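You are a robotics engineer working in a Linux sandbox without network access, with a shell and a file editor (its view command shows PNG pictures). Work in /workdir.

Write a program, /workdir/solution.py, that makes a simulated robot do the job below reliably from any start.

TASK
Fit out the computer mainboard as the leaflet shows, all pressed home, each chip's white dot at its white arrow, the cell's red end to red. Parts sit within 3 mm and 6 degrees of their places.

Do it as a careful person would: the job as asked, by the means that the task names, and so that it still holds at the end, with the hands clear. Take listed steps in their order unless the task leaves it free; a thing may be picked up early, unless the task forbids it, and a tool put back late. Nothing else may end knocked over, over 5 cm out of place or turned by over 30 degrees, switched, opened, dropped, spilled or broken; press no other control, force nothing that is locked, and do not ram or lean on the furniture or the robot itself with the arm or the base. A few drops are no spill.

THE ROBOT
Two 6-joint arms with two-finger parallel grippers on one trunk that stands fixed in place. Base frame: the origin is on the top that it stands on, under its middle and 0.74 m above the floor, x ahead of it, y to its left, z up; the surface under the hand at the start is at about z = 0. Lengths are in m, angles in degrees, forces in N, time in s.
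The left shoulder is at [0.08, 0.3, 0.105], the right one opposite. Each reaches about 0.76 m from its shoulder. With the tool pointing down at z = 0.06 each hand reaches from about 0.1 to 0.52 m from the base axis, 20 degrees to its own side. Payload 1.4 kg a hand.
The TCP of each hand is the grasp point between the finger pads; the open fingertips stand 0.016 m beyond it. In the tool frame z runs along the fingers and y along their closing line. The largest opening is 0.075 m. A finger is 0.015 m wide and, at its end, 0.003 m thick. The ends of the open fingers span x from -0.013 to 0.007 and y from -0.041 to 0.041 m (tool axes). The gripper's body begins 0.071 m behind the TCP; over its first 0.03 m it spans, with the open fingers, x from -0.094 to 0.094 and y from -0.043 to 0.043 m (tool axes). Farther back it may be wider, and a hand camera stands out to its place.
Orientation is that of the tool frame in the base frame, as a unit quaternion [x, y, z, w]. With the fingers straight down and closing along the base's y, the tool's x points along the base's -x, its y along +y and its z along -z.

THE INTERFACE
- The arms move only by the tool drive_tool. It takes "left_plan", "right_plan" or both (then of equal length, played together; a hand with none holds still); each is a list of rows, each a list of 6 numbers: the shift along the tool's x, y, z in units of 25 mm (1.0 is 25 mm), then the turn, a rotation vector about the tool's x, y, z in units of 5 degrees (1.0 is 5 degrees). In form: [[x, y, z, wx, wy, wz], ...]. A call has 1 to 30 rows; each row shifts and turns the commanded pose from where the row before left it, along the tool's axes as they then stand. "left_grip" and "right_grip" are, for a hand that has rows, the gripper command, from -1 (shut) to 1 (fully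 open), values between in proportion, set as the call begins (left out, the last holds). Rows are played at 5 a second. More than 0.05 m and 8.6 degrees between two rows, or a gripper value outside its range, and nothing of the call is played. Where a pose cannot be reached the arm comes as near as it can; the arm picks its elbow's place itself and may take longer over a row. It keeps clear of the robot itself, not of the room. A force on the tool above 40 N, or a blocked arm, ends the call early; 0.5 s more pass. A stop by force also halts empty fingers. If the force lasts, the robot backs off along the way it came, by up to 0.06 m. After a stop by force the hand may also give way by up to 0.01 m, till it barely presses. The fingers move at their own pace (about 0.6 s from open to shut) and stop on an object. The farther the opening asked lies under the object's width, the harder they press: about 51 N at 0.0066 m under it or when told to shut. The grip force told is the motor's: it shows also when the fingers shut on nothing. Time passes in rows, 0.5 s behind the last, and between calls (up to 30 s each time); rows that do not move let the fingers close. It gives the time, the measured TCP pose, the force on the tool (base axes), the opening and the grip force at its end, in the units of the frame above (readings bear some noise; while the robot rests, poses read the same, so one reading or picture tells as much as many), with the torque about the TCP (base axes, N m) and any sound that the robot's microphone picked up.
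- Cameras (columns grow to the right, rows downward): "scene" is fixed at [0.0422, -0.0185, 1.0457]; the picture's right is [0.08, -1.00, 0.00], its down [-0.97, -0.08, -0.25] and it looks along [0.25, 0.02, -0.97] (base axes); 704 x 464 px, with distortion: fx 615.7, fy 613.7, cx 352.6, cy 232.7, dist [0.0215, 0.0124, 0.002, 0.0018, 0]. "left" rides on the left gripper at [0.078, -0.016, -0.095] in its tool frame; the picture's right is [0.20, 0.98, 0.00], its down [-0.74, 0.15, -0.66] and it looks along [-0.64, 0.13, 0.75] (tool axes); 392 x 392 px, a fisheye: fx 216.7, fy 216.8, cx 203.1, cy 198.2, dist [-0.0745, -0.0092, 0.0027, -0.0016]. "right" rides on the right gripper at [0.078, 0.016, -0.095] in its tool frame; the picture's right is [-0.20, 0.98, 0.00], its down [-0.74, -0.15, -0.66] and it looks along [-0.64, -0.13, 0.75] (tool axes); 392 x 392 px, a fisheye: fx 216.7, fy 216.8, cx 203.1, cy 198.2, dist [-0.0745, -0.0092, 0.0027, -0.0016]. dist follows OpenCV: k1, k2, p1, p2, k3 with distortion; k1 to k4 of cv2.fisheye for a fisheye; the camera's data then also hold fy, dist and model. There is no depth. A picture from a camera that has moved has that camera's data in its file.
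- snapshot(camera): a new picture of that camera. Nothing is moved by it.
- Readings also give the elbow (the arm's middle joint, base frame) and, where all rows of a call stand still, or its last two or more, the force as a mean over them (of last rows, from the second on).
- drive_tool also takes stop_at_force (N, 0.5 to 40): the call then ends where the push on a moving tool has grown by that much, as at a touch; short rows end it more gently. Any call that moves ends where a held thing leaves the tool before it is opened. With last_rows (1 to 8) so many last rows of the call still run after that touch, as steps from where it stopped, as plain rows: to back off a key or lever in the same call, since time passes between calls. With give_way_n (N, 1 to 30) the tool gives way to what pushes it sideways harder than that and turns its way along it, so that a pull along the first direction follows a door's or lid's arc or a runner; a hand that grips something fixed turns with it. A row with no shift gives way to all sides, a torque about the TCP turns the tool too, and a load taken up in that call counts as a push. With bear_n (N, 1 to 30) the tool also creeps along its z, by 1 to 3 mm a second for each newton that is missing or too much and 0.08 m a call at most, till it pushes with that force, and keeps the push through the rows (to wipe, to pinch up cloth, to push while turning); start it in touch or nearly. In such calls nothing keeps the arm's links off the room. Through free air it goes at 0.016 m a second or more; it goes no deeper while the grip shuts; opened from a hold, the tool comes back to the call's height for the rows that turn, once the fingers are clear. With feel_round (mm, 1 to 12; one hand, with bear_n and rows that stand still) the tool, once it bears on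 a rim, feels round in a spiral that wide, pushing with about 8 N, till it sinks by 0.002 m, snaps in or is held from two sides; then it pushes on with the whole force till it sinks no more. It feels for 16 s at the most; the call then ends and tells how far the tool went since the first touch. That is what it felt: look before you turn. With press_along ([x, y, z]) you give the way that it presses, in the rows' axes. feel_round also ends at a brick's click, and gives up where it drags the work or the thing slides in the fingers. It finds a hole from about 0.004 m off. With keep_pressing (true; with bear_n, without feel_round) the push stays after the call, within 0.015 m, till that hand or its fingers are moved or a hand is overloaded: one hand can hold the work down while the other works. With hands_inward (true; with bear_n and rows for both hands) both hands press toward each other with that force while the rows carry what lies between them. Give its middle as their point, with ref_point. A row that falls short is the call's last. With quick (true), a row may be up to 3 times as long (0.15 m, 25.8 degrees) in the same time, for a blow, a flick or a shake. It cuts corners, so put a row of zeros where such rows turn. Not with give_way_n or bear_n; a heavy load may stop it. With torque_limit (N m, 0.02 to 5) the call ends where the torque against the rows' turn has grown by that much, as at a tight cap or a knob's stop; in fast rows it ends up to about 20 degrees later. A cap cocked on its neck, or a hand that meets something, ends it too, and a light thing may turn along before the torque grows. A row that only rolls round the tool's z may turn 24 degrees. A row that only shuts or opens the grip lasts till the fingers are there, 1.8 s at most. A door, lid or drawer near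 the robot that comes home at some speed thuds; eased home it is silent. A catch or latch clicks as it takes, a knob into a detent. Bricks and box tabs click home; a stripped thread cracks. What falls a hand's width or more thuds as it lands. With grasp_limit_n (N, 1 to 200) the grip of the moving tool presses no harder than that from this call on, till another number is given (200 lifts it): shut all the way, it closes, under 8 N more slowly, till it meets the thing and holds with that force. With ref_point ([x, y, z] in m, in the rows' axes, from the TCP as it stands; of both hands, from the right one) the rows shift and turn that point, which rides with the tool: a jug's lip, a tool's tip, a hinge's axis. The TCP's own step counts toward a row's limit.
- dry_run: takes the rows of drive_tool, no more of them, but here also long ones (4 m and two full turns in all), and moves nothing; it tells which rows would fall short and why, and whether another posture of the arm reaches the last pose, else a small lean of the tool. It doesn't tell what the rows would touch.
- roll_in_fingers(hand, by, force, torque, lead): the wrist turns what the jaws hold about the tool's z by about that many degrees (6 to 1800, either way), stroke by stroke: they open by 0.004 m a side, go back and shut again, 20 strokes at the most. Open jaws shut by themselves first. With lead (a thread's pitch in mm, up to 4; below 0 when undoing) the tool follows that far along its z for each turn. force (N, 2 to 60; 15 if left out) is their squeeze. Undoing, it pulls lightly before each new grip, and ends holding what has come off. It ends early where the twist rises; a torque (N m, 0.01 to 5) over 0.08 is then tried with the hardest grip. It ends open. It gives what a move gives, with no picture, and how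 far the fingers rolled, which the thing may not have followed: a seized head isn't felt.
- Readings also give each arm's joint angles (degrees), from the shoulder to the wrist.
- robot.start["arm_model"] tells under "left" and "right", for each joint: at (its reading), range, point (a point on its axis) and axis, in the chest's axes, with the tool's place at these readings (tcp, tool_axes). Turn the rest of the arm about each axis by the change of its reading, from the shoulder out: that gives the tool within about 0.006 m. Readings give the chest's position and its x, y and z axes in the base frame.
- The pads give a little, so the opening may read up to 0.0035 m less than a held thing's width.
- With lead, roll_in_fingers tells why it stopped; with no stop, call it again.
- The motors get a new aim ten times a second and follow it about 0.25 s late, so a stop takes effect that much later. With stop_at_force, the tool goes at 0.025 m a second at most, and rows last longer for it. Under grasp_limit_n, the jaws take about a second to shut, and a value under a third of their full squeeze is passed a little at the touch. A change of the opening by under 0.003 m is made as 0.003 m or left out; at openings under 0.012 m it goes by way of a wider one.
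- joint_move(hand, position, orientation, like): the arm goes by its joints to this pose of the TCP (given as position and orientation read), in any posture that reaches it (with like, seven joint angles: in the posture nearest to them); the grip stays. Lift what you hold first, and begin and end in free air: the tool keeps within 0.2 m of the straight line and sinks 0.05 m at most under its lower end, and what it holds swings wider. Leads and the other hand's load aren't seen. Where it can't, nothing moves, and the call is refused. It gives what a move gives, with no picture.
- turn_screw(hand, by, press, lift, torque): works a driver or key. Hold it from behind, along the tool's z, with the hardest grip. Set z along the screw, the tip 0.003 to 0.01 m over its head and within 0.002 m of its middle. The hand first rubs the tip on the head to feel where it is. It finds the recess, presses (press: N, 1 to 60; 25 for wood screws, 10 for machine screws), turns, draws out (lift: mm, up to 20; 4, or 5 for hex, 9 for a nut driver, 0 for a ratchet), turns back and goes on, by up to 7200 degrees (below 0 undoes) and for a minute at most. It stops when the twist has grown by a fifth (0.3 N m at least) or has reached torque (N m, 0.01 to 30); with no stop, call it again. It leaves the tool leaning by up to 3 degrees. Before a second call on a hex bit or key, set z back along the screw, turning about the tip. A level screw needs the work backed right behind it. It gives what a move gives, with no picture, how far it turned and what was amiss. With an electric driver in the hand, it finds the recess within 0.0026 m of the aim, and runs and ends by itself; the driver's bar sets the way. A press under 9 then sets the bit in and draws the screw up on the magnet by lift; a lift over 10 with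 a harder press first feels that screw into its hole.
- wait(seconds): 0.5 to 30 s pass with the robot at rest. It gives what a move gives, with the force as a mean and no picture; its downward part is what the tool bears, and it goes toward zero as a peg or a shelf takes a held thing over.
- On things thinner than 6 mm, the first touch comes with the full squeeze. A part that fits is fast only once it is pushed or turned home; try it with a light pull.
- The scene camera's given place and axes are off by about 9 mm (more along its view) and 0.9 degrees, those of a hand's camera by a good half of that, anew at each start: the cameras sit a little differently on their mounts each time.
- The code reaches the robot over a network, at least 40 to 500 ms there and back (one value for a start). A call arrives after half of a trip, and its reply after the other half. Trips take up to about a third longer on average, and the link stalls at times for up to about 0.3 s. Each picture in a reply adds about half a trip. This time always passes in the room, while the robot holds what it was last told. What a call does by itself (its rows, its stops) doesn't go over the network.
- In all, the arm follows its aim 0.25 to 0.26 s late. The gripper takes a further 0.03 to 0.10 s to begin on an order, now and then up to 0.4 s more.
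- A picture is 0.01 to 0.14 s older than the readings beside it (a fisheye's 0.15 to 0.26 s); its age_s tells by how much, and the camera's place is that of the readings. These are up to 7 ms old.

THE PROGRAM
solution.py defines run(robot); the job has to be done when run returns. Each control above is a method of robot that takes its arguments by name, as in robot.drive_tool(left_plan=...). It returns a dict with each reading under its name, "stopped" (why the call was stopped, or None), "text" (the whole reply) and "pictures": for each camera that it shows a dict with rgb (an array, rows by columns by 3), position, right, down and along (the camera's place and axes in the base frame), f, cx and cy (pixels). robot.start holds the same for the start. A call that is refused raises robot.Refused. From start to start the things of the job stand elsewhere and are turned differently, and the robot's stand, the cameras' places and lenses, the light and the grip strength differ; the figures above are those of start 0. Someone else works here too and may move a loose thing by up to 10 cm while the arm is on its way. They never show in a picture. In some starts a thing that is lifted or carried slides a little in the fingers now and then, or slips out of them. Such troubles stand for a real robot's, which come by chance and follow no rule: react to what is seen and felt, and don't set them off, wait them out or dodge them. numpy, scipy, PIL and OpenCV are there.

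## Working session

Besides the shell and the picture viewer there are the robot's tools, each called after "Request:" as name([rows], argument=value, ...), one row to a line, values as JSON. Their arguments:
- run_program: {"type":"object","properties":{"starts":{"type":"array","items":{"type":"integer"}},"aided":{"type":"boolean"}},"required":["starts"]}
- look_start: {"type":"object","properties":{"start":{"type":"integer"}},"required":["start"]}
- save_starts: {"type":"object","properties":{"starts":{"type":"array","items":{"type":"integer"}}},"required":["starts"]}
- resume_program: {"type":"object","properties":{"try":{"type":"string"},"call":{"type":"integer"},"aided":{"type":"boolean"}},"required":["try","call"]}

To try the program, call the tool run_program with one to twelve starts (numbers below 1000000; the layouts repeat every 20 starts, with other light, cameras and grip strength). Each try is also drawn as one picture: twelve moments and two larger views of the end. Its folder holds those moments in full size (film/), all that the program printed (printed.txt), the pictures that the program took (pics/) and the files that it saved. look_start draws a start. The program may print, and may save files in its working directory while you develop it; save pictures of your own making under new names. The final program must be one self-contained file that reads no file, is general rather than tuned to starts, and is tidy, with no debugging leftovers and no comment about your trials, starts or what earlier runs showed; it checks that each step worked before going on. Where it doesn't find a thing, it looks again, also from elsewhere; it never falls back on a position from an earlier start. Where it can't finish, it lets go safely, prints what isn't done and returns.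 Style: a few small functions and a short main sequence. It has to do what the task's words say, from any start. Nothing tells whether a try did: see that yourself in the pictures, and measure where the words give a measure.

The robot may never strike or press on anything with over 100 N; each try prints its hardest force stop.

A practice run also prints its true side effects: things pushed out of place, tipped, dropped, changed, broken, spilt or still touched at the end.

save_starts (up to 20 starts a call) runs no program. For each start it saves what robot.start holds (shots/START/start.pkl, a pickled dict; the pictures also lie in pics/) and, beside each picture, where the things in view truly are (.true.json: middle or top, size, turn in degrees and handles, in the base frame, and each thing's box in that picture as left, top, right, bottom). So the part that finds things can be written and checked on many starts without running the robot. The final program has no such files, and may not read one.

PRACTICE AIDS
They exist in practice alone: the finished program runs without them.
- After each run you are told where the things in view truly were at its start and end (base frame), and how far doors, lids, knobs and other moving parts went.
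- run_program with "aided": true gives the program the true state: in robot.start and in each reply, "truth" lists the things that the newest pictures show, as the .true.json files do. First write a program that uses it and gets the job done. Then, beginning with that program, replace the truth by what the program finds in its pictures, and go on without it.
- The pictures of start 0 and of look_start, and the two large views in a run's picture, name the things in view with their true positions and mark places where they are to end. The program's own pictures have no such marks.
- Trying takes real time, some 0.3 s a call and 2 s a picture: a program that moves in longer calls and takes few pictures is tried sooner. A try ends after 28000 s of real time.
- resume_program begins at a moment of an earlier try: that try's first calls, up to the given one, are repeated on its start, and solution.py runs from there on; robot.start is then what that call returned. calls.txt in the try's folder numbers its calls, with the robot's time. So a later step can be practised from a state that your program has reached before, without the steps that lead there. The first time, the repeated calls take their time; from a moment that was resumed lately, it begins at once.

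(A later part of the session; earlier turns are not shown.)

Request:
run_program(starts=[62,82,80,84,86,90,93,94,96,98,81,97], aided=true)

```text
start 62: the program ran to its end; ended at 1005 s after 723 calls; force stops 0; side effects: none; picture: runs/017_start62/film.png
truly, at the start (base frame, m): processor chip middle [0.393, 0.158, 0.024], turned -90.0 degrees; video chip middle [0.323, 0.246, 0.024], turned -90.0 degrees; clock crystal middle [0.253, 0.246, 0.024], turned -90.0 degrees; red-spot program chip middle [0.323, 0.158, 0.024], turned -90.0 degrees; blue-spot program chip middle [0.393, 0.246, 0.024], turned -90.0 degrees; sound chip middle [0.463, 0.158, 0.024], turned -90.0 degrees; port chip middle [0.463, 0.246, 0.024], turned -90.0 degrees; port chip middle [0.253, 0.158, 0.024], turned 90.0 degrees; clock cell middle [0.477, -0.309, 0.027], turned -90.0 degrees; modulator can middle [0.291, -0.436, 0.023], turned -39.0 degrees; memory module middle [0.243, -0.329, 0.024], turned -90.0 degrees; memory module middle [0.282, -0.329, 0.024], turned -90.0 degrees; memory module middle [0.321, -0.329, 0.024], turned -90.0 degrees; memory module middle [0.36, -0.329, 0.024], turned -90.0 degrees; heat sink middle [0.395, -0.457, 0.016], turned -93.0 degrees; monitor plug middle [0.351, 0.403, 0.006], turned -90.0 degrees
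truly, at the end (base frame, m): processor chip middle [0.411, 0.034, 0.033], turned -90.0 degrees; video chip middle [0.411, -0.044, 0.033], turned -90.0 degrees; clock crystal middle [0.411, -0.104, 0.033], turned -90.0 degrees; red-spot program chip middle [0.363, 0.042, 0.033], turned -90.0 degrees; blue-spot program chip middle [0.363, -0.018, 0.033], turned -90.0 degrees; sound chip middle [0.363, -0.078, 0.033], turned -90.0 degrees; port chip middle [0.315, 0.034, 0.033], turned -90.0 degrees; port chip middle [0.315, -0.044, 0.033], turned -90.0 degrees; clock cell middle [0.415, -0.142, 0.039], turned -90.0 degrees; ceramic fuse middle [0.313, -0.097, 0.038], turned -90.0 degrees; modulator can middle [0.421, -0.193, 0.041], turned -90.0 degrees; memory module middle [0.362, -0.169, 0.039], turned -90.0 degrees; memory module middle [0.34, -0.169, 0.039], turned -90.0 degrees; memory module middle [0.318, -0.168, 0.039], turned -90.0 degrees; memory module middle [0.296, -0.169, 0.039], turned -90.0 degrees; heat sink middle [0.411, -0.044, 0.043], turned -90.0 degrees
clock crystal: out of the left arm's reach [148]
clock crystal top press 195
clock crystal top press 210
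clock crystal: it does not snap in [222]
clock crystal top press 262
sound chip top press 365
All parts are fitted.
calls 723 looks 121 time 1005 cpu 68 dry 39

start 82: the program ran to its end; ended at 894 s after 615 calls; force stops 0; side effects: none; picture: runs/017_start82/film.png
truly, at the start (base frame, m): processor chip middle [0.393, 0.158, 0.024], turned -90.0 degrees; video chip middle [0.323, 0.246, 0.024], turned -90.0 degrees; clock crystal middle [0.253, 0.246, 0.024], turned -90.0 degrees; red-spot program chip middle [0.323, 0.158, 0.024], turned -90.0 degrees; blue-spot program chip middle [0.393, 0.246, 0.024], turned -90.0 degrees; sound chip middle [0.463, 0.158, 0.024], turned -90.0 degrees; port chip middle [0.463, 0.246, 0.024], turned -90.0 degrees; port chip middle [0.253, 0.158, 0.024], turned 90.0 degrees; clock cell middle [0.477, -0.309, 0.027], turned -90.0 degrees; ceramic fuse middle [0.482, -0.394, 0.026], turned -90.0 degrees; modulator can middle [0.291, -0.436, 0.023], turned -39.0 degrees; memory module middle [0.243, -0.329, 0.024], turned -90.0 degrees; memory module middle [0.282, -0.329, 0.024], turned -90.0 degrees; memory module middle [0.321, -0.329, 0.024], turned -90.0 degrees; memory module middle [0.36, -0.329, 0.024], turned -90.0 degrees; heat sink middle [0.395, -0.457, 0.016], turned -93.0 degrees
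truly, at the end (base frame, m): processor chip middle [0.411, 0.034, 0.033], turned -90.0 degrees; video chip middle [0.411, -0.044, 0.033], turned -90.0 degrees; clock crystal middle [0.411, -0.104, 0.033], turned -90.0 degrees; red-spot program chip middle [0.363, 0.042, 0.033], turned -91.0 degrees; blue-spot program chip middle [0.363, -0.018, 0.033], turned -90.0 degrees; sound chip middle [0.363, -0.078, 0.033], turned -90.0 degrees; port chip middle [0.315, 0.034, 0.033], turned -90.0 degrees; port chip middle [0.315, -0.044, 0.033], turned -90.0 degrees; clock cell middle [0.415, -0.142, 0.039], turned -90.0 degrees; ceramic fuse middle [0.313, -0.097, 0.038], turned -90.0 degrees; modulator can middle [0.421, -0.193, 0.041], turned -90.0 degrees; memory module middle [0.362, -0.169, 0.039], turned -90.0 degrees; memory module middle [0.318, -0.169, 0.039], turned -90.0 degrees; memory module middle [0.34, -0.169, 0.039], turned -90.0 degrees; memory module middle [0.296, -0.169, 0.039], turned -90.0 degrees; heat sink middle [0.411, -0.044, 0.043], turned 90.0 degrees
clock crystal top press 146
All parts are fitted.
calls 615 looks 101 time 894 cpu 56 dry 38

start 80: the program ran to its end; ended at 1001 s after 704 calls; force stops 0; side effects: none; picture: runs/017_start80/film.png
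truly, at the start (base frame, m): processor chip middle [0.393, 0.258, 0.024], turned -90.0 degrees; video chip middle [0.323, 0.346, 0.024], turned -90.0 degrees; clock crystal middle [0.253, 0.346, 0.024], turned -90.0 degrees; red-spot program chip middle [0.323, 0.258, 0.024], turned -90.0 degrees; blue-spot program chip middle [0.393, 0.346, 0.024], turned -90.0 degrees; sound chip middle [0.463, 0.258, 0.024], turned -90.0 degrees; port chip middle [0.463, 0.346, 0.024], turned -90.0 degrees; port chip middle [0.253, 0.258, 0.024], turned 90.0 degrees; clock cell middle [0.477, -0.209, 0.027], turned -90.0 degrees; ceramic fuse middle [0.482, -0.294, 0.026], turned -90.0 degrees; modulator can middle [0.394, -0.345, 0.021], turned -175.0 degrees; memory module middle [0.243, -0.229, 0.024], turned -90.0 degrees; memory module middle [0.282, -0.229, 0.024], turned -90.0 degrees; memory module middle [0.321, -0.229, 0.024], turned -90.0 degrees; memory module middle [0.36, -0.229, 0.024], turned -90.0 degrees; heat sink middle [0.195, -0.231, 0.016], turned -139.0 degrees
truly, at the end (base frame, m): processor chip middle [0.411, 0.134, 0.033], turned -91.0 degrees; video chip middle [0.411, 0.056, 0.033], turned -91.0 degrees; clock crystal middle [0.411, -0.004, 0.033], turned -91.0 degrees; red-spot program chip middle [0.363, 0.142, 0.033], turned -90.0 degrees; blue-spot program chip middle [0.363, 0.082, 0.033], turned -90.0 degrees; sound chip middle [0.363, 0.022, 0.033], turned -91.0 degrees; port chip middle [0.315, 0.056, 0.033], turned -90.0 degrees; port chip middle [0.315, 0.134, 0.033], turned -90.0 degrees; clock cell middle [0.415, -0.042, 0.038], turned -90.0 degrees; ceramic fuse middle [0.313, 0.003, 0.038], turned -90.0 degrees; modulator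 can middle [0.421, -0.093, 0.041], turned -90.0 degrees; memory module middle [0.362, -0.069, 0.039], turned -90.0 degrees; memory module middle [0.34, -0.069, 0.039], turned -90.0 degrees; memory module middle [0.318, -0.069, 0.039], turned -90.0 degrees; memory module middle [0.296, -0.069, 0.039], turned -90.0 degrees; heat sink middle [0.411, 0.056, 0.043], turned -90.0 degrees
right port chip: it lies otherwise than it seemed [265]
memory module 2: it no longer lies where it was seen [374]
cell top press 557
All parts are fitted.
calls 704 looks 122 time 1000 cpu 82 dry 64

start 84: the program ran to its end; ended at 980 s after 638 calls; force stops 0; side effects: none; picture: runs/017_start84/film.png
truly, at the start (base frame, m): processor chip middle [0.393, 0.258, 0.024], turned -90.0 degrees; video chip middle [0.323, 0.346, 0.024], turned -90.0 degrees; clock crystal middle [0.253, 0.346, 0.024], turned -90.0 degrees; red-spot program chip middle [0.323, 0.258, 0.024], turned -90.0 degrees; blue-spot program chip middle [0.393, 0.346, 0.024], turned -90.0 degrees; sound chip middle [0.463, 0.258, 0.024], turned -90.0 degrees; port chip middle [0.463, 0.346, 0.024], turned -90.0 degrees; port chip middle [0.253, 0.258, 0.024], turned 90.0 degrees; clock cell middle [0.477, -0.209, 0.027], turned -90.0 degrees; ceramic fuse middle [0.482, -0.294, 0.026], turned -90.0 degrees; modulator can middle [0.312, -0.326, 0.023], turned 144.0 degrees; memory module middle [0.243, -0.229, 0.024], turned -90.0 degrees; memory module middle [0.282, -0.229, 0.024], turned -90.0 degrees; memory module middle [0.321, -0.229, 0.024], turned -90.0 degrees; memory module middle [0.36, -0.229, 0.024], turned -90.0 degrees; heat sink middle [0.394, -0.252, 0.023], turned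 86.0 degrees
truly, at the end (base frame, m): processor chip middle [0.411, 0.134, 0.033], turned -90.0 degrees; video chip middle [0.411, 0.056, 0.033], turned -90.0 degrees; clock crystal middle [0.411, -0.004, 0.033], turned -90.0 degrees; red-spot program chip middle [0.363, 0.142, 0.033], turned -90.0 degrees; blue-spot program chip middle [0.363, 0.082, 0.033], turned -90.0 degrees; sound chip middle [0.363, 0.022, 0.033], turned -90.0 degrees; port chip middle [0.315, 0.134, 0.033], turned -90.0 degrees; port chip middle [0.315, 0.056, 0.033], turned -90.0 degrees; clock cell middle [0.415, -0.042, 0.038], turned -90.0 degrees; ceramic fuse middle [0.313, 0.003, 0.038], turned -90.0 degrees; modulator can middle [0.421, -0.093, 0.041], turned -90.0 degrees; memory module middle [0.34, -0.069, 0.039], turned -90.0 degrees; memory module middle [0.362, -0.069, 0.039], turned -90.0 degrees; memory module middle [0.318, -0.069, 0.039], turned -90.0 degrees; memory module middle [0.296, -0.069, 0.039], turned -90.0 degrees; heat sink middle [0.411, 0.056, 0.043], turned 90.0 degrees
All parts are fitted.
calls 638 looks 100 time 980 cpu 55 dry 52

start 86: the program ran to its end; ended at 855 s after 567 calls; force stops 0; side effects: none; picture: runs/017_start86/film.png
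truly, at the start (base frame, m): processor chip middle [0.393, 0.258, 0.024], turned -90.0 degrees; video chip middle [0.323, 0.346, 0.024], turned -90.0 degrees; clock crystal middle [0.253, 0.346, 0.024], turned -90.0 degrees; red-spot program chip middle [0.323, 0.258, 0.024], turned -90.0 degrees; blue-spot program chip middle [0.393, 0.346, 0.024], turned -90.0 degrees; sound chip middle [0.463, 0.258, 0.024], turned -90.0 degrees; port chip middle [0.463, 0.346, 0.024], turned -90.0 degrees; port chip middle [0.253, 0.258, 0.024], turned 90.0 degrees; clock cell middle [0.477, -0.209, 0.027], turned -90.0 degrees; ceramic fuse middle [0.482, -0.294, 0.026], turned -90.0 degrees; modulator can middle [0.503, -0.356, 0.013], turned 5.0 degrees; memory module middle [0.243, -0.229, 0.024], turned -90.0 degrees; memory module middle [0.282, -0.229, 0.024], turned -90.0 degrees; memory module middle [0.321, -0.229, 0.024], turned -90.0 degrees; memory module middle [0.36, -0.229, 0.024], turned -90.0 degrees; heat sink middle [0.288, -0.34, 0.02], turned 153.0 degrees
truly, at the end (base frame, m): processor chip middle [0.411, 0.134, 0.033], turned -90.0 degrees; video chip middle [0.411, 0.056, 0.033], turned -90.0 degrees; clock crystal middle [0.411, -0.004, 0.033], turned -90.0 degrees; red-spot program chip middle [0.363, 0.142, 0.033], turned -90.0 degrees; blue-spot program chip middle [0.363, 0.082, 0.033], turned -90.0 degrees; sound chip middle [0.363, 0.022, 0.033], turned -90.0 degrees; port chip middle [0.315, 0.134, 0.033], turned -90.0 degrees; port chip middle [0.315, 0.056, 0.033], turned -90.0 degrees; clock cell middle [0.415, -0.042, 0.038], turned -90.0 degrees; ceramic fuse middle [0.313, 0.003, 0.038], turned -90.0 degrees; modulator can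 middle [0.421, -0.093, 0.041], turned -90.0 degrees; memory module middle [0.362, -0.069, 0.04], turned -90.0 degrees; memory module middle [0.34, -0.069, 0.039], turned -90.0 degrees; memory module middle [0.318, -0.069, 0.039], turned -90.0 degrees; memory module middle [0.296, -0.069, 0.039], turned -90.0 degrees; heat sink middle [0.411, 0.056, 0.043], turned -90.0 degrees
All parts are fitted.
calls 567 looks 100 time 855 cpu 58 dry 45

start 90: the program ran to its end; ended at 1216 s after 819 calls; force stops 0; side effects: none; picture: runs/017_start90/film.png
truly, at the start (base frame, m): processor chip middle [0.393, 0.308, 0.024], turned -90.0 degrees; video chip middle [0.323, 0.396, 0.024], turned -90.0 degrees; clock crystal middle [0.253, 0.396, 0.024], turned -90.0 degrees; red-spot program chip middle [0.323, 0.308, 0.024], turned -90.0 degrees; blue-spot program chip middle [0.393, 0.396, 0.024], turned -90.0 degrees; sound chip middle [0.463, 0.308, 0.024], turned -90.0 degrees; port chip middle [0.463, 0.396, 0.024], turned -90.0 degrees; port chip middle [0.253, 0.308, 0.024], turned 90.0 degrees; clock cell middle [0.477, -0.159, 0.027], turned -90.0 degrees; ceramic fuse middle [0.482, -0.244, 0.026], turned -90.0 degrees; modulator can middle [0.393, -0.272, 0.024], turned 90.0 degrees; memory module middle [0.243, -0.179, 0.024], turned -90.0 degrees; memory module middle [0.282, -0.179, 0.024], turned -90.0 degrees; memory module middle [0.321, -0.179, 0.024], turned -90.0 degrees; memory module middle [0.36, -0.179, 0.024], turned -90.0 degrees; heat sink middle [0.194, -0.148, 0.009], turned 99.0 degrees
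truly, at the end (base frame, m): processor chip middle [0.411, 0.184, 0.033], turned -90.0 degrees; video chip middle [0.411, 0.106, 0.033], turned -90.0 degrees; clock crystal middle [0.411, 0.046, 0.033], turned -90.0 degrees; red-spot program chip middle [0.363, 0.192, 0.033], turned -90.0 degrees; blue-spot program chip middle [0.363, 0.132, 0.033], turned -90.0 degrees; sound chip middle [0.363, 0.072, 0.033], turned -90.0 degrees; port chip middle [0.315, 0.184, 0.033], turned -90.0 degrees; port chip middle [0.315, 0.106, 0.033], turned -90.0 degrees; clock cell middle [0.415, 0.008, 0.039], turned -90.0 degrees; ceramic fuse middle [0.313, 0.053, 0.038], turned -91.0 degrees; modulator can middle [0.421, -0.043, 0.041], turned -90.0 degrees; memory module middle [0.34, -0.018, 0.039], turned -90.0 degrees; memory module middle [0.362, -0.019, 0.039], turned -90.0 degrees; memory module middle [0.318, -0.019, 0.04], turned -90.0 degrees; memory module middle [0.296, -0.019, 0.039], turned -90.0 degrees; heat sink middle [0.411, 0.106, 0.043], turned -90.0 degrees
letters chip: the left arm was stopped (stopped in row 3 (left hand): the held thing left the tool; the commanded pose is now the measured one) [184]
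memory module 2 top press 503
memory module 2 top press 513
memory module 2: it does not snap in [526]
memory module 2: it is not to be seen where a hand can take it [587]
All parts are fitted.
calls 819 looks 157 time 1216 cpu 81 dry 50

start 93: the program ran to its end; ended at 1029 s after 675 calls; force stops 0; side effects: none; picture: runs/017_start93/film.png
truly, at the start (base frame, m): processor chip middle [0.343, 0.158, 0.024], turned -90.0 degrees; video chip middle [0.273, 0.246, 0.024], turned -90.0 degrees; red-spot program chip middle [0.273, 0.158, 0.024], turned -90.0 degrees; blue-spot program chip middle [0.343, 0.246, 0.024], turned -90.0 degrees; sound chip middle [0.413, 0.158, 0.024], turned -90.0 degrees; port chip middle [0.413, 0.246, 0.024], turned -90.0 degrees; port chip middle [0.203, 0.158, 0.024], turned 90.0 degrees; clock cell middle [0.427, -0.309, 0.027], turned -90.0 degrees; ceramic fuse middle [0.432, -0.394, 0.026], turned -90.0 degrees; modulator can middle [0.299, -0.455, 0.017], turned -51.0 degrees; memory module middle [0.193, -0.329, 0.024], turned -90.0 degrees; memory module middle [0.232, -0.329, 0.024], turned -90.0 degrees; memory module middle [0.271, -0.329, 0.024], turned -90.0 degrees; memory module middle [0.31, -0.329, 0.024], turned -90.0 degrees; heat sink middle [0.355, -0.356, 0.023], turned 151.0 degrees; monitor plug middle [0.301, 0.403, 0.006], turned -90.0 degrees
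truly, at the end (base frame, m): processor chip middle [0.361, 0.034, 0.033], turned -90.0 degrees; video chip middle [0.361, -0.044, 0.033], turned -90.0 degrees; clock crystal middle [0.361, -0.104, 0.033], turned -90.0 degrees; red-spot program chip middle [0.313, 0.042, 0.033], turned -90.0 degrees; blue-spot program chip middle [0.313, -0.018, 0.033], turned -90.0 degrees; sound chip middle [0.313, -0.078, 0.033], turned -90.0 degrees; port chip middle [0.265, 0.034, 0.033], turned -90.0 degrees; port chip middle [0.265, -0.044, 0.033], turned -90.0 degrees; clock cell middle [0.365, -0.142, 0.038], turned -90.0 degrees; ceramic fuse middle [0.263, -0.097, 0.038], turned -91.0 degrees; modulator can middle [0.371, -0.193, 0.041], turned -90.0 degrees; memory module middle [0.312, -0.169, 0.039], turned -90.0 degrees; memory module middle [0.246, -0.168, 0.039], turned -90.0 degrees; memory module middle [0.29, -0.169, 0.039], turned -90.0 degrees; memory module middle [0.268, -0.169, 0.039], turned -90.0 degrees; heat sink middle [0.361, -0.044, 0.043], turned -90.0 degrees
clock crystal top press 147
All parts are fitted.
calls 675 looks 108 time 1029 cpu 65 dry 89

start 94: the program ran to its end; ended at 1000 s after 608 calls; force stops 0; side effects: none; picture: runs/017_start94/film.png
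truly, at the start (base frame, m): processor chip middle [0.393, 0.258, 0.024], turned -90.0 degrees; video chip middle [0.323, 0.346, 0.024], turned -90.0 degrees; clock crystal middle [0.253, 0.346, 0.024], turned -90.0 degrees; red-spot program chip middle [0.323, 0.258, 0.024], turned -90.0 degrees; blue-spot program chip middle [0.393, 0.346, 0.024], turned -90.0 degrees; sound chip middle [0.463, 0.258, 0.024], turned -90.0 degrees; port chip middle [0.463, 0.346, 0.024], turned -90.0 degrees; port chip middle [0.253, 0.258, 0.024], turned 90.0 degrees; clock cell middle [0.477, -0.209, 0.027], turned -90.0 degrees; ceramic fuse middle [0.482, -0.294, 0.026], turned -90.0 degrees; modulator can middle [0.345, -0.349, 0.019], turned 39.0 degrees; memory module middle [0.243, -0.229, 0.024], turned -90.0 degrees; memory module middle [0.282, -0.229, 0.024], turned -90.0 degrees; memory module middle [0.321, -0.229, 0.024], turned -90.0 degrees; memory module middle [0.36, -0.229, 0.024], turned -90.0 degrees; heat sink middle [0.256, -0.307, 0.023], turned -21.0 degrees
truly, at the end (base frame, m): processor chip middle [0.411, 0.134, 0.033], turned -90.0 degrees; video chip middle [0.411, 0.056, 0.033], turned -90.0 degrees; clock crystal middle [0.411, -0.004, 0.033], turned -90.0 degrees; red-spot program chip middle [0.363, 0.142, 0.033], turned -90.0 degrees; blue-spot program chip middle [0.363, 0.082, 0.033], turned -90.0 degrees; sound chip middle [0.363, 0.022, 0.033], turned -90.0 degrees; port chip middle [0.315, 0.134, 0.033], turned -89.0 degrees; port chip middle [0.315, 0.056, 0.033], turned -90.0 degrees; clock cell middle [0.415, -0.042, 0.038], turned -90.0 degrees; ceramic fuse middle [0.313, 0.003, 0.038], turned -90.0 degrees; modulator can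 middle [0.421, -0.093, 0.041], turned -91.0 degrees; memory module middle [0.362, -0.069, 0.039], turned -90.0 degrees; memory module middle [0.34, -0.069, 0.039], turned -90.0 degrees; memory module middle [0.318, -0.069, 0.039], turned -90.0 degrees; memory module middle [0.296, -0.069, 0.039], turned -90.0 degrees; heat sink middle [0.411, 0.056, 0.043], turned -90.0 degrees
left port chip: it lies otherwise than it seemed [288]
All parts are fitted.
calls 608 looks 110 time 1000 cpu 64 dry 59

start 96: the program ran to its end; ended at 999 s after 600 calls; force stops 0; side effects: none; picture: runs/017_start96/film.png
truly, at the start (base frame, m): processor chip middle [0.393, 0.258, 0.024], turned -90.0 degrees; video chip middle [0.323, 0.346, 0.024], turned -90.0 degrees; clock crystal middle [0.253, 0.346, 0.024], turned -90.0 degrees; red-spot program chip middle [0.323, 0.258, 0.024], turned -90.0 degrees; blue-spot program chip middle [0.393, 0.346, 0.024], turned -90.0 degrees; sound chip middle [0.463, 0.258, 0.024], turned -90.0 degrees; port chip middle [0.463, 0.346, 0.024], turned -90.0 degrees; port chip middle [0.253, 0.258, 0.024], turned 90.0 degrees; clock cell middle [0.477, -0.209, 0.027], turned -90.0 degrees; ceramic fuse middle [0.482, -0.294, 0.026], turned -90.0 degrees; modulator can middle [0.279, -0.323, 0.023], turned 123.0 degrees; memory module middle [0.243, -0.229, 0.024], turned -90.0 degrees; memory module middle [0.282, -0.229, 0.024], turned -90.0 degrees; memory module middle [0.321, -0.229, 0.024], turned -90.0 degrees; memory module middle [0.36, -0.229, 0.024], turned -90.0 degrees; heat sink middle [0.501, -0.353, 0.017], turned 61.0 degrees
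truly, at the end (base frame, m): processor chip middle [0.411, 0.134, 0.033], turned -90.0 degrees; video chip middle [0.411, 0.056, 0.033], turned -90.0 degrees; clock crystal middle [0.411, -0.004, 0.033], turned -90.0 degrees; red-spot program chip middle [0.363, 0.142, 0.033], turned -90.0 degrees; blue-spot program chip middle [0.363, 0.082, 0.033], turned -90.0 degrees; sound chip middle [0.363, 0.022, 0.033], turned -90.0 degrees; port chip middle [0.315, 0.134, 0.033], turned -90.0 degrees; port chip middle [0.315, 0.056, 0.033], turned -90.0 degrees; clock cell middle [0.415, -0.042, 0.039], turned -90.0 degrees; ceramic fuse middle [0.313, 0.003, 0.038], turned -91.0 degrees; modulator can middle [0.421, -0.093, 0.041], turned -90.0 degrees; memory module middle [0.362, -0.069, 0.039], turned -90.0 degrees; memory module middle [0.34, -0.069, 0.039], turned -90.0 degrees; memory module middle [0.318, -0.069, 0.039], turned -90.0 degrees; memory module middle [0.296, -0.069, 0.039], turned -90.0 degrees; heat sink middle [0.411, 0.056, 0.043], turned 90.0 degrees
left port chip: it slipped out of the fingers [288]
All parts are fitted.
calls 600 looks 104 time 998 cpu 60 dry 57

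start 98: the program ran to its end; ended at 1019 s after 735 calls; force stops 0; side effects: none; picture: runs/017_start98/film.png
truly, at the start (base frame, m): processor chip middle [0.393, 0.258, 0.024], turned -90.0 degrees; video chip middle [0.323, 0.346, 0.024], turned -90.0 degrees; clock crystal middle [0.253, 0.346, 0.024], turned -90.0 degrees; red-spot program chip middle [0.323, 0.258, 0.024], turned -90.0 degrees; blue-spot program chip middle [0.393, 0.346, 0.024], turned -90.0 degrees; sound chip middle [0.463, 0.258, 0.024], turned -90.0 degrees; port chip middle [0.463, 0.346, 0.024], turned -90.0 degrees; port chip middle [0.253, 0.258, 0.024], turned 90.0 degrees; clock cell middle [0.477, -0.209, 0.027], turned -90.0 degrees; ceramic fuse middle [0.482, -0.294, 0.026], turned -90.0 degrees; modulator can middle [0.305, -0.317, 0.023], turned 87.0 degrees; memory module middle [0.243, -0.229, 0.024], turned -90.0 degrees; memory module middle [0.282, -0.229, 0.024], turned -90.0 degrees; memory module middle [0.321, -0.229, 0.024], turned -90.0 degrees; memory module middle [0.36, -0.229, 0.024], turned -90.0 degrees; heat sink middle [0.517, -0.354, 0.009], turned 45.0 degrees
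truly, at the end (base frame, m): video chip middle [0.411, 0.056, 0.033], turned -91.0 degrees; clock crystal middle [0.411, -0.004, 0.033], turned -90.0 degrees; red-spot program chip middle [0.363, 0.142, 0.033], turned -91.0 degrees; blue-spot program chip middle [0.363, 0.082, 0.033], turned -90.0 degrees; sound chip middle [0.363, 0.022, 0.033], turned -91.0 degrees; port chip middle [0.315, 0.056, 0.033], turned -91.0 degrees; port chip middle [0.315, 0.134, 0.033], turned -90.0 degrees; clock cell middle [0.415, -0.042, 0.038], turned -90.0 degrees; ceramic fuse middle [0.313, 0.003, 0.038], turned -90.0 degrees; modulator can middle [0.421, -0.093, 0.041], turned -90.0 degrees; memory module middle [0.34, -0.069, 0.039], turned -90.0 degrees; memory module middle [0.362, -0.069, 0.039], turned -90.0 degrees; memory module middle [0.318, -0.069, 0.039], turned -90.0 degrees; memory module middle [0.296, -0.069, 0.039], turned -90.0 degrees; heat sink middle [0.411, 0.056, 0.043], turned 90.0 degrees; monitor plug middle [0.351, 0.503, 0.006], turned -90.0 degrees
right port chip top press 292
fuse top press 528
fuse top press 538
fuse: it does not snap in [549]
All parts are fitted.
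calls 735 looks 111 time 1019 cpu 64 dry 51

start 81: the program ran to its end; ended at 833 s after 661 calls; force stops 0; side effects: none; picture: runs/017_start81/film.png
truly, at the start (base frame, m): processor chip middle [0.343, 0.308, 0.024], turned -90.0 degrees; video chip middle [0.273, 0.396, 0.024], turned -90.0 degrees; clock crystal middle [0.203, 0.396, 0.024], turned -90.0 degrees; red-spot program chip middle [0.273, 0.308, 0.024], turned -90.0 degrees; blue-spot program chip middle [0.343, 0.396, 0.024], turned -90.0 degrees; sound chip middle [0.413, 0.308, 0.024], turned -90.0 degrees; port chip middle [0.413, 0.396, 0.024], turned -90.0 degrees; port chip middle [0.203, 0.308, 0.024], turned 90.0 degrees; clock cell middle [0.427, -0.159, 0.027], turned -90.0 degrees; ceramic fuse middle [0.432, -0.244, 0.026], turned -90.0 degrees; modulator can middle [0.343, -0.265, 0.027], turned -15.0 degrees; memory module middle [0.193, -0.179, 0.024], turned -90.0 degrees; memory module middle [0.232, -0.179, 0.024], turned -90.0 degrees; memory module middle [0.271, -0.179, 0.024], turned -90.0 degrees; memory module middle [0.31, -0.179, 0.024], turned -90.0 degrees; heat sink middle [0.479, -0.191, 0.016], turned 160.0 degrees
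truly, at the end (base frame, m): processor chip middle [0.361, 0.184, 0.033], turned -90.0 degrees; video chip middle [0.361, 0.106, 0.033], turned -90.0 degrees; clock crystal middle [0.361, 0.046, 0.033], turned -91.0 degrees; red-spot program chip middle [0.313, 0.192, 0.033], turned -91.0 degrees; blue-spot program chip middle [0.313, 0.132, 0.033], turned -90.0 degrees; sound chip middle [0.313, 0.072, 0.033], turned -90.0 degrees; port chip middle [0.265, 0.106, 0.033], turned -90.0 degrees; port chip middle [0.265, 0.184, 0.033], turned -90.0 degrees; clock cell middle [0.365, 0.008, 0.038], turned -90.0 degrees; ceramic fuse middle [0.263, 0.053, 0.038], turned -90.0 degrees; modulator can middle [0.371, -0.043, 0.041], turned -90.0 degrees; memory module middle [0.246, -0.019, 0.039], turned -90.0 degrees; memory module middle [0.29, -0.019, 0.039], turned -90.0 degrees; memory module middle [0.268, -0.019, 0.039], turned -90.0 degrees; memory module middle [0.312, -0.019, 0.039], turned -90.0 degrees; heat sink middle [0.361, 0.106, 0.043], turned -89.0 degrees
memory module 2: it no longer lies where it was seen [386]
memory module 3: it no longer lies where it was seen [439]
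All parts are fitted.
calls 661 looks 109 time 833 cpu 65 dry 87

start 97: the program ran to its end; ended at 940 s after 658 calls; force stops 0; side effects: none; picture: runs/017_start97/film.png
truly, at the start (base frame, m): processor chip middle [0.343, 0.258, 0.024], turned -90.0 degrees; video chip middle [0.273, 0.346, 0.024], turned -90.0 degrees; clock crystal middle [0.203, 0.346, 0.024], turned -90.0 degrees; red-spot program chip middle [0.273, 0.258, 0.024], turned -90.0 degrees; blue-spot program chip middle [0.343, 0.346, 0.024], turned -90.0 degrees; sound chip middle [0.413, 0.258, 0.024], turned -90.0 degrees; port chip middle [0.413, 0.346, 0.024], turned -90.0 degrees; port chip middle [0.203, 0.258, 0.024], turned 90.0 degrees; clock cell middle [0.427, -0.209, 0.027], turned -90.0 degrees; ceramic fuse middle [0.432, -0.294, 0.026], turned -90.0 degrees; modulator can middle [0.352, -0.363, 0.018], turned 2.0 degrees; memory module middle [0.193, -0.229, 0.024], turned -90.0 degrees; memory module middle [0.232, -0.229, 0.024], turned -90.0 degrees; memory module middle [0.271, -0.229, 0.024], turned -90.0 degrees; memory module middle [0.31, -0.229, 0.024], turned -90.0 degrees; heat sink middle [0.368, -0.209, 0.023], turned -90.0 degrees
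truly, at the end (base frame, m): processor chip middle [0.361, 0.134, 0.033], turned -90.0 degrees; video chip middle [0.361, 0.056, 0.033], turned -90.0 degrees; clock crystal middle [0.361, -0.004, 0.033], turned -90.0 degrees; red-spot program chip middle [0.313, 0.142, 0.033], turned -90.0 degrees; blue-spot program chip middle [0.313, 0.082, 0.033], turned -90.0 degrees; sound chip middle [0.313, 0.022, 0.033], turned -90.0 degrees; port chip middle [0.265, 0.134, 0.033], turned -90.0 degrees; port chip middle [0.265, 0.056, 0.033], turned -90.0 degrees; clock cell middle [0.365, -0.042, 0.038], turned -90.0 degrees; ceramic fuse middle [0.263, 0.003, 0.038], turned -90.0 degrees; modulator can middle [0.371, -0.093, 0.041], turned -90.0 degrees; memory module middle [0.268, -0.069, 0.039], turned -90.0 degrees; memory module middle [0.29, -0.069, 0.039], turned -90.0 degrees; memory module middle [0.312, -0.069, 0.039], turned -90.0 degrees; memory module middle [0.246, -0.069, 0.039], turned -90.0 degrees; heat sink middle [0.361, 0.056, 0.043], turned -90.0 degrees
All parts are fitted.
calls 658 looks 111 time 940 cpu 66 dry 82
```

```bash
cd /workdir && cat dev/tru.py | head -40; cat dev/tr.sh; sh dev/tr.sh 017_start90 470 660 | cut -c1-170 | head -150
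```

```text
# python dev/tru.py RUN NAME FROM TO : true places of things of that name, as they change
import pickle,sys,numpy as np
run,nm,a,b=sys.argv[1],sys.argv[2],int(sys.argv[3]),int(sys.argv[4])
LOG,V=pickle.load(open('runs/%s/log.pkl'%run,'rb')); last=None
OFF={1:(-50,50),2:(0,-100),5:(0,-100),10:(0,50),12:(0,50),13:(-50,-100),17:(-50,0)}
o=np.array([363,26,0])+np.r_[OFF.get(int(run.split('start')[1])%20,(0,0)),0]
for i,(n,kw,r) in enumerate(LOG):
    if a<=i+1<=b and r.get('truth'):
        s=[(*(np.round(np.array(t['centre'])*1000)-o).astype(int).tolist(),t['yaw'],t['tilt'],t['foot_top_z']) for t in r['truth'] if nm in t['name']]
        if len(sys.argv)>5: s=[t for t in s if abs(t[1])<160]
        if s!=last: print(i+1,n[:5],s)
        last=s
# sh dev/tr.sh RUN FROM TO : trace lines between two call numbers
awk -v a=$2 -v b=$3 '{n=substr($1,2)+0; if(n>=a&&n<=b) print}' runs/$1/trace.txt | sed -E 's/ cpu [0-9.]+//; s/ [0-9]+s\]/]/; s/  +/ /g; s/\[ /[/g; s/ \]/]/g' | cut -c1-170
[471] look 80 r [-22. -97. 66.] corr [0.3 0.2 -0.5 -0. 0.1 0.] fit 0.69 
[471] in hand [-0.07 -0.08 -0.03 0.02 0.07 -0.03] ['0.62/21', '0.62/20'] o 2.7
[474] settle n=3 [1.29 -0.29 0.62 -0.04 0.13 0.11]
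[475] look 81 r [-22. -96. 66.] corr [0.2 -0.3 -0. -0. -0.1 -0.1] fit 0.69 
[475] in hand [-0.02 -0.07 -0.01 0.03 -0. 0.01] ['0.78/27', '0.81/28'] o 2.7
[483] settle n=8 [-0.26 0.5 -0.14 -0.09 0.15 0.34]
[484] set_on True n=9 [-0.4 0.46 5.38 0.25 -0.17 0.03]
[485] press [-1.5 3.16 3.77 0.73 -0. -0.21] F [-2.7 -3.4 9.5] o 2.7
[486] press [-2.13 3.54 2.03 0.87 0.81 -0.31] F [-2.3 -3.7 16.7] o 2.7
[487] press [-0.82 2.47 4.36 0.88 0.49 -0.22] F [1.2 -0.2 3.1] o 2.7
[488] look 82 r [-24. -93. 60.] corr [-0.3 -0.2 0. 0. 0. 0.] fit 0.68 
[488] in hand [0.24 0.01 0.04 0.02 -0.05 -0.06] ['0.77/40', '0.78/40'] o 2.7
[490] look 83 r [-24. -97. 67.] corr [-0.1 0.5 -0. 0. 0.1 0.] fit 0.69 
[490] in hand [-0.06 0.11 -0. -0.03 -0.04 0.11] ['0.66/35', '0.65/35'] o 2.7
[492] settle n=2 [0.23 -0.7 -0.14 -0.19 0.16 -0.21]
[493] look 84 r [-23. -97. 65.] corr [0.4 -0.4 -0.1 -0. -0.1 -0.] fit 0.69 
[493] in hand [-0. 0.02 -0.01 -0.01 0.02 0.02] ['0.65/29', '0.68/30'] o 2.7
[494] settle n=1 [0.44 0.59 -1.04 -0.21 0.06 -0.05]
[495] set_on True n=2 [0.31 0.31 3.48 0.13 -0.25 0.03]
[496] press [-0.21 -1.71 1.96 0.04 -0.01 0.1] F [1.8 2.7 9.7] o 2.7
[497] press [-0.32 -1.53 -0.34 0.12 0.08 0.12] F [-2.6 -2.8 15.4] o 2.7
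[498] press [-0.65 -1.42 -1.25 0.11 0.24 0.12] F [-0.4 0.4 24.7] o 2.7
[499] press [-2.16 -2.16 -3.78 -0.15 0.8 0.05] F [-0.1 0.4 29.8] o 2.7
[500] press [0.1 -1.84 1.36 0.03 0.16 0.22] F [-1.7 -1.3 1.8] o 2.7
[501] look 85 r [-24. -97. 57.] corr [-0.4 0.1 0.6 -0. -0.1 -0.] fit 0.68 
[501] in hand [-0.1 0.05 -0.06 -0.03 0. 0.] ['0.74/33', '0.71/32'] o 2.7
[503] TROUBLE top press
[505] look 86 r [-24. -99. 72.] corr [-0.4 0.1 -0.4 0. 0.2 0.1] fit 0.70 
[506] settle n=1 [0.64 -0.71 0.58 -0.08 0.26 -0.05]
[507] set_on True n=2 [0.81 -1.19 0.61 0.17 -0.13 0.25]
[508] press [1.56 2.92 -14.01 0.54 0.62 0.51] F [-0.8 -0.4 1.4] o 0.0
[509] press [1.71 3.96 -16.91 0.63 0.7 0.32] F [2.3 2.1 12.7] o 0.0
[510] press [1.78 3.87 -17.81 0.62 0.7 0.48] F [1. 1. 18.3] o 0.0
[511] press [1.38 4.02 -18.42 0.62 0.86 0.47] F [-0.1 0. 23.7] o 0.0
[512] press [2.8 3.51 -15.71 0.55 0.46 0.51] F [1.6 1.1 3.4] o 0.0
[513] TROUBLE top press
[515] look 87 r [-21. -100. 71.] corr [0.4 0.4 -0.1 0.1 -0.1 -0.] fit 0.69 
[518] settle n=3 [-0.12 -0.47 0.41 0.07 0.03 0.13]
[519] set_on True n=4 [-0.25 -0.36 1.21 0.08 0.03 0.09]
[520] press [1.63 4.29 -14.43 0.3 0.6 -0.19] F [-1.2 -1.8 0.9] o 0.0
[521] press [2.24 5.86 -17. 0.71 0.53 -0.17] F [0.7 0.4 10.] o 0.0
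[522] press [1.99 5.64 -17.9 0.62 0.61 0.03] F [2.6 2.5 19.] o 0.0
[523] press [1.75 5.3 -18.83 0.45 0.77 -0.03] F [1. 1.1 24.1] o 0.0
[524] press [3.01 5.13 -15.69 0.55 0.21 -0.03] F [-0.6 -1.1 2.2] o 0.0
[526] TROUBLE it does not snap in
[526] ===== memory module 2
[528] look 88 r [-14. -102. 100.] corr [0. -0.1 0.2 0. -0.1 -0.] fit 0.78 
[530] look 89 r [-24. -85. 101.] corr [-0.5 -0.5 -0.2 -0.2 0.1 -0.1] fit 0.72 
[532] look 90 r [-26. -86. 101.] corr [0.1 -0.3 0.3 0. -0.1 -0.] fit 0.67 
[532] lying memory module 2 (13.3 -97.6 51.2 yaw 11 tilt 162) q -0.05
[532] measured q -0.48 0.31/83 (-23.2 -96.3 36.0 yaw 1 tilt 5)
[532] measured q -0.10 0.67/4 (12.9 -98.1 51.1 yaw 9 tilt 162)
[532] measured q -0.48 0.20/51 (-6.4 -100.6 71.3 yaw 6 tilt 18)
[532] measured q -0.28 0.16/30 (13.7 -88.3 64.7 yaw -1 tilt 90)
[532] measured q -0.05 0.66/3 (12.5 -98.1 51.0 yaw 9 tilt 162)
[532] measured q -0.05 0.84/5 (17.6 -84.1 40.2 yaw 1 tilt 90)
[532] measured q -0.48 0.31/83 (-23.2 -96.3 36.0 yaw 1 tilt 5)
[532] measured q -0.47 0.33/77 (-23.0 -96.4 35.0 yaw 1 tilt 6)
[532] measured q -0.50 0.30/76 (-23.1 -102.1 35.2 yaw 0 tilt 6)
[532] measured q -0.48 0.30/66 (-23.0 -93.0 35.0 yaw 1 tilt 6)
[532] inspect False 0.30/66 
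[534] look 91 r [-29. -101. 114.] corr [0.2 0.6 0.1 -0. -0.1 0.1] fit 0.72 
[534] lying memory module 2 (-12.5 -94.3 88.5 yaw 132 tilt 53) q -0.03
[536] look 92 r [-30. -114. 116.] corr [0.2 -0.3 0. 0.1 0.1 0.] fit 0.64 
[536] lying memory module 2 (-109.2 -35.4 49.0 yaw -145 tilt 6) q 0.00
[539] look 93 l [-18. -4. 119.] corr [0.1 0.6 0. 0.1 0. -0.1] fit 0.80 
[539] lying memory module 2 (-7.6 -94.5 60.1 yaw 30 tilt 15) q 0.14
[542] look 94 r [75. -145. 111.] corr [0.4 -0.5 0.2 -0.1 0.1 -0.2] fit 0.70 
[542] lying memory module 2 (163.0 -74.0 292.1 yaw -14 tilt 17) q 0.00
[544] look 95 r [-154. -113. 115.] corr [-1.1 0.4 -0.1 0.3 0. 0.1] fit 0.72 
[544] lying memory module 2 (-265.0 -227.0 11.1 yaw -161 tilt 2) q 0.00
[547] look 96 l [93. 7. 118.] corr [-0.7 0.2 -0.3 0.1 -0.1 -0.1] fit 0.75 
[547] lying memory module 2 (148.0 72.0 278.2 yaw -132 tilt 13) q 0.00
[550] look 97 r [-18. -246. 115.] corr [0.4 -0.1 -0.1 -0.1 0.2 -0.] fit 0.67 
[550] lying memory module 2 (24.8 -158.6 50.1 yaw 134 tilt 9) q 0.23
[553] look 98 l [-151. -8. 118.] corr [0.6 -0.6 0.5 -0. 0.1 0.] fit 0.69 
[553] lying memory module 2 (-262.0 99.0 11.1 yaw -59 tilt 176) q 0.00
[556] look 99 r [91. -256. 118.] corr [-0.2 -0.8 0.3 0.1 -0. -0.1] fit 0.65 
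[556] lying memory module 2 (127.0 -250.0 275.9 yaw 159 tilt 93) q 0.00
[558] look 100 r [-151. -240. 116.] corr [-0.6 0.4 -0.1 0.1 -0.1 0.1] fit 0.72 
[558] lying memory module 2 (-259.0 -310.0 13.8 yaw 26 tilt 165) q 0.00
[561] look 101 l [-17. 123. 118.] corr [-0.5 -0.1 -0.5 -0. -0. -0.1] fit 0.77 
[561] lying memory module 2 (27.0 47.0 71.1 yaw -128 tilt 69) q 0.00
[563] look 102 l [89. 125. 119.] corr [-0.6 -0.4 0.3 -0.1 0. 0.] fit 0.73 
[563] lying memory module 2 (124.0 20.0 291.9 yaw -113 tilt 22) q 0.00
[565] look 103 l [-144. 121. 115.] corr [0.7 0.5 -0.1 -0.1 -0.2 0.1] fit 0.72 
[565] lying memory module 2 (-100.0 29.0 58.8 yaw -101 tilt 91) q 0.00
[568] look 104 r [-17. -376. 116.] corr [0.9 -0.2 -0.5 -0.1 0.1 -0.] fit 0.61 
[568] lying memory module 2 (49.4 -293.6 58.8 yaw -171 tilt 94) q 0.03
[570] look 105 r [88. -374. 118.] corr [-0.8 0.1 0.1 0.1 -0. 0.1] fit 0.72 
[570] lying memory module 2 (25.0 -480.0 907.1 yaw 13 tilt 154) q 0.00
[573] look 106 r [-147. -374. 117.] corr [-0.5 0.1 -0.3 -0.1 -0.1 -0.] fit 0.75 
[573] lying memory module 2 (-256.0 -366.0 11.8 yaw 166 tilt 86) q 0.00
[576] look 107 l [-17. 253. 116.] corr [-0.2 -0.4 0. 0. 0.2 -0.] fit 0.76 
[576] lying memory module 2 (72.5 205.7 59.6 yaw 76 tilt 96) q 0.00
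[578] look 108 l [89. 252. 118.] corr [-0.2 -0.1 0.3 -0. 0. -0.1] fit 0.71 
[578] lying memory module 2 (196.0 229.0 280.0 yaw -149 tilt 178) q 0.00
[581] look 109 l [-149. 254. 118.] corr [-0. 1. -0.1 0.1 -0.1 0.2] fit 0.72 
[581] lying memory module 2 (-262.0 145.0 26.2 yaw 3 tilt 118) q 0.00
[583] look 110 l [-17. 382. 120.] corr [0.6 -0.5 -0.4 -0.1 0. -0.1] fit 0.80 
[583] lying memory module 2 (-126.0 291.0 58.9 yaw 39 tilt 91) q 0.00
[585] look 111 l [89. 374. 119.] corr [-0.8 -0. 0.1 -0.1 0.1 0.1] fit 0.81 
[585] lying memory module 2 (-5.0 273.0 25.1 yaw -161 tilt 2) q 0.00
[587] look 112 l [-148. 386. 116.] corr [0.5 0.3 0.1 0. -0.1 -0.1] fit 0.77 
[587] lying memory module 2 (-275.2 298.0 14.7 yaw -124 tilt 11) q 0.03
[587] TROUBLE it is not to be seen where a hand can take it
[587] ===== memory module 3
[587] PLAN memory module 3 right from (-41.4 -255.7 35.0 yaw -0 tilt 4) to (-44.0 -95.0 49.0 yaw -0 tilt 0) w 4 slant 4/0 yaw 90 tip -10.0
[590] look 113 r [-44. -257. 74.] corr [-0. 0.1 -0.1 -0.1 0.2 -0.1] fit 0.65 
[590] recheck [-0.57 0.07 -0. -0. -0. 0.21] ['0.57/81', '0.52/72'] q [-0.09]
[592] look 114 r [-44. -256. 57.] corr [0.3 0. 0.6 0. -0.1 -0.1] fit 0.57 
[592] recheck [0.06 -0.32 0. -0. -0. 0.62] ['0.53/66', '0.56/68'] q [-0.03]
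[593] settle n=1 [-0.31 0.43 -1.59 -0.26 0.05 -0.01]
[601] settle n=8 [-0.37 0.43 -0.41 -0.03 0.15 0.35]
[603] picked o 2.7
[606] look 115 r [-43. -96. 71.] corr [-0.1 -0.1 -0.3 -0.1 -0.1 0.1] fit 0.71 
[606] in hand [-0.96 -0.06 0.1 0.08 -2.08 -0.02] ['0.68/38', '0.91/41'] o 2.7
[609] settle n=3 [-0.28 0.6 -2.44 -0.1 0.1 -0.08]
[610] look 116 r [-46. -94. 63.] corr [-0. 0.5 -0.1 0. 0. -0.] fit 0.72 
[610] in hand [0.08 0.14 0.05 -0.04 -0.08 0.12] ['0.70/38', '0.72/39'] o 2.7
[611] settle n=1 [0.11 0.4 0.13 -0.08 0.26 0.08]
[612] set_on True n=2 [-0.07 0.21 5.05 0.42 -0.21 0.04]
[613] press [-0.51 0.75 1.84 0.58 -0.04 0.17] F [1.5 1.6 10.] o 2.7
[614] TEXT heard: snap
[614] press [-1.02 0.77 -1.28 0.42 0.11 0.09] F [-1.1 -1.9 16.3] o 2.7
[615] press [-0.14 0.27 0.14 0.34 -0.13 0.16] F [-0.6 -0.5 1.9] o 2.7
[618] look 117 r [-45. -94. 80.] corr [-0.3 0.1 0.3 0. -0.1 0.] fit 0.74 
[618] quality memory module 3 [0.03]
[618] ===== memory module 4
[618] PLAN memory module 4 right from (-2.3 -255.7 35.0 yaw -0 tilt 4) to (-66.0 -95.0 49.0 yaw -0 tilt 0) w 4 slant 4/0 yaw 90 tip -10.0
[620] look 118 r [-5. -255. 70.] corr [0.3 -0.3 -0.5 0. 0.1 0.] fit 0.63 
[620] recheck [-0.55 -0.31 -0. 0. -0. 0.05] ['0.55/84', '0.67/85'] q [-0.03]
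[622] look 119 r [-5. -255. 55.] corr [-0.5 0.3 0.2 -0. -0.1 -0.1] fit 0.59 
[622] recheck [-0.19 -0.41 -0. -0. -0. 0.13] ['0.55/71', '0.60/76'] q [0.]
[623] settle n=1 [-0.67 0.16 0.02 -0.1 -0.13 0.01]
[625] settle n=2 [0.07 0.31 -0.4 -0.1 -0.3 0.09]
[627] picked o 2.7
[630] look 120 r [-66. -96. 70.] corr [0.6 -0.4 0.3 -0. -0. 0.1] fit 0.72 
[630] in hand [0.02 0.09 0.05 0.03 -0.1 0.09] ['0.56/29', '0.71/31'] o 2.7
[631] settle n=1 [-0.44 -0.77 -0.44 0.08 0.15 -0.13]
[632] look 121 r [-68. -96. 64.] corr [-0.2 0.1 -0.1 -0.1 0.1 -0.] fit 0.72 
[632] in hand [-0.08 0.19 0. -0.05 0.02 0.2] ['0.66/44', '0.66/44'] o 2.7
[633] settle n=1 [-0.16 0.03 0.89 0.08 0.22 -0.19]
[634] set_on True n=2 [-0.08 0.13 5.19 0.08 0.22 -0.19]
[635] press [-0.98 0.15 2.79 0.32 0.15 -0.04] F [-0.5 -0.7 11.4] o 2.7
[636] TEXT heard: snap
[636] press [-1.27 0.1 -1.92 0.07 0.39 0.04] F [0.1 -1.1 18.7] o 2.7
[637] press [-0.61 -0.2 -0.41 0.16 0.15 -0.03] F [-1.4 -2.8 2.1] o 2.7
[640] look 122 r [-68. -97. 75.] corr [-0.2 0. -0.2 0.1 -0.1 0.] fit 0.73 
[640] quality memory module 4 [0.06]
```

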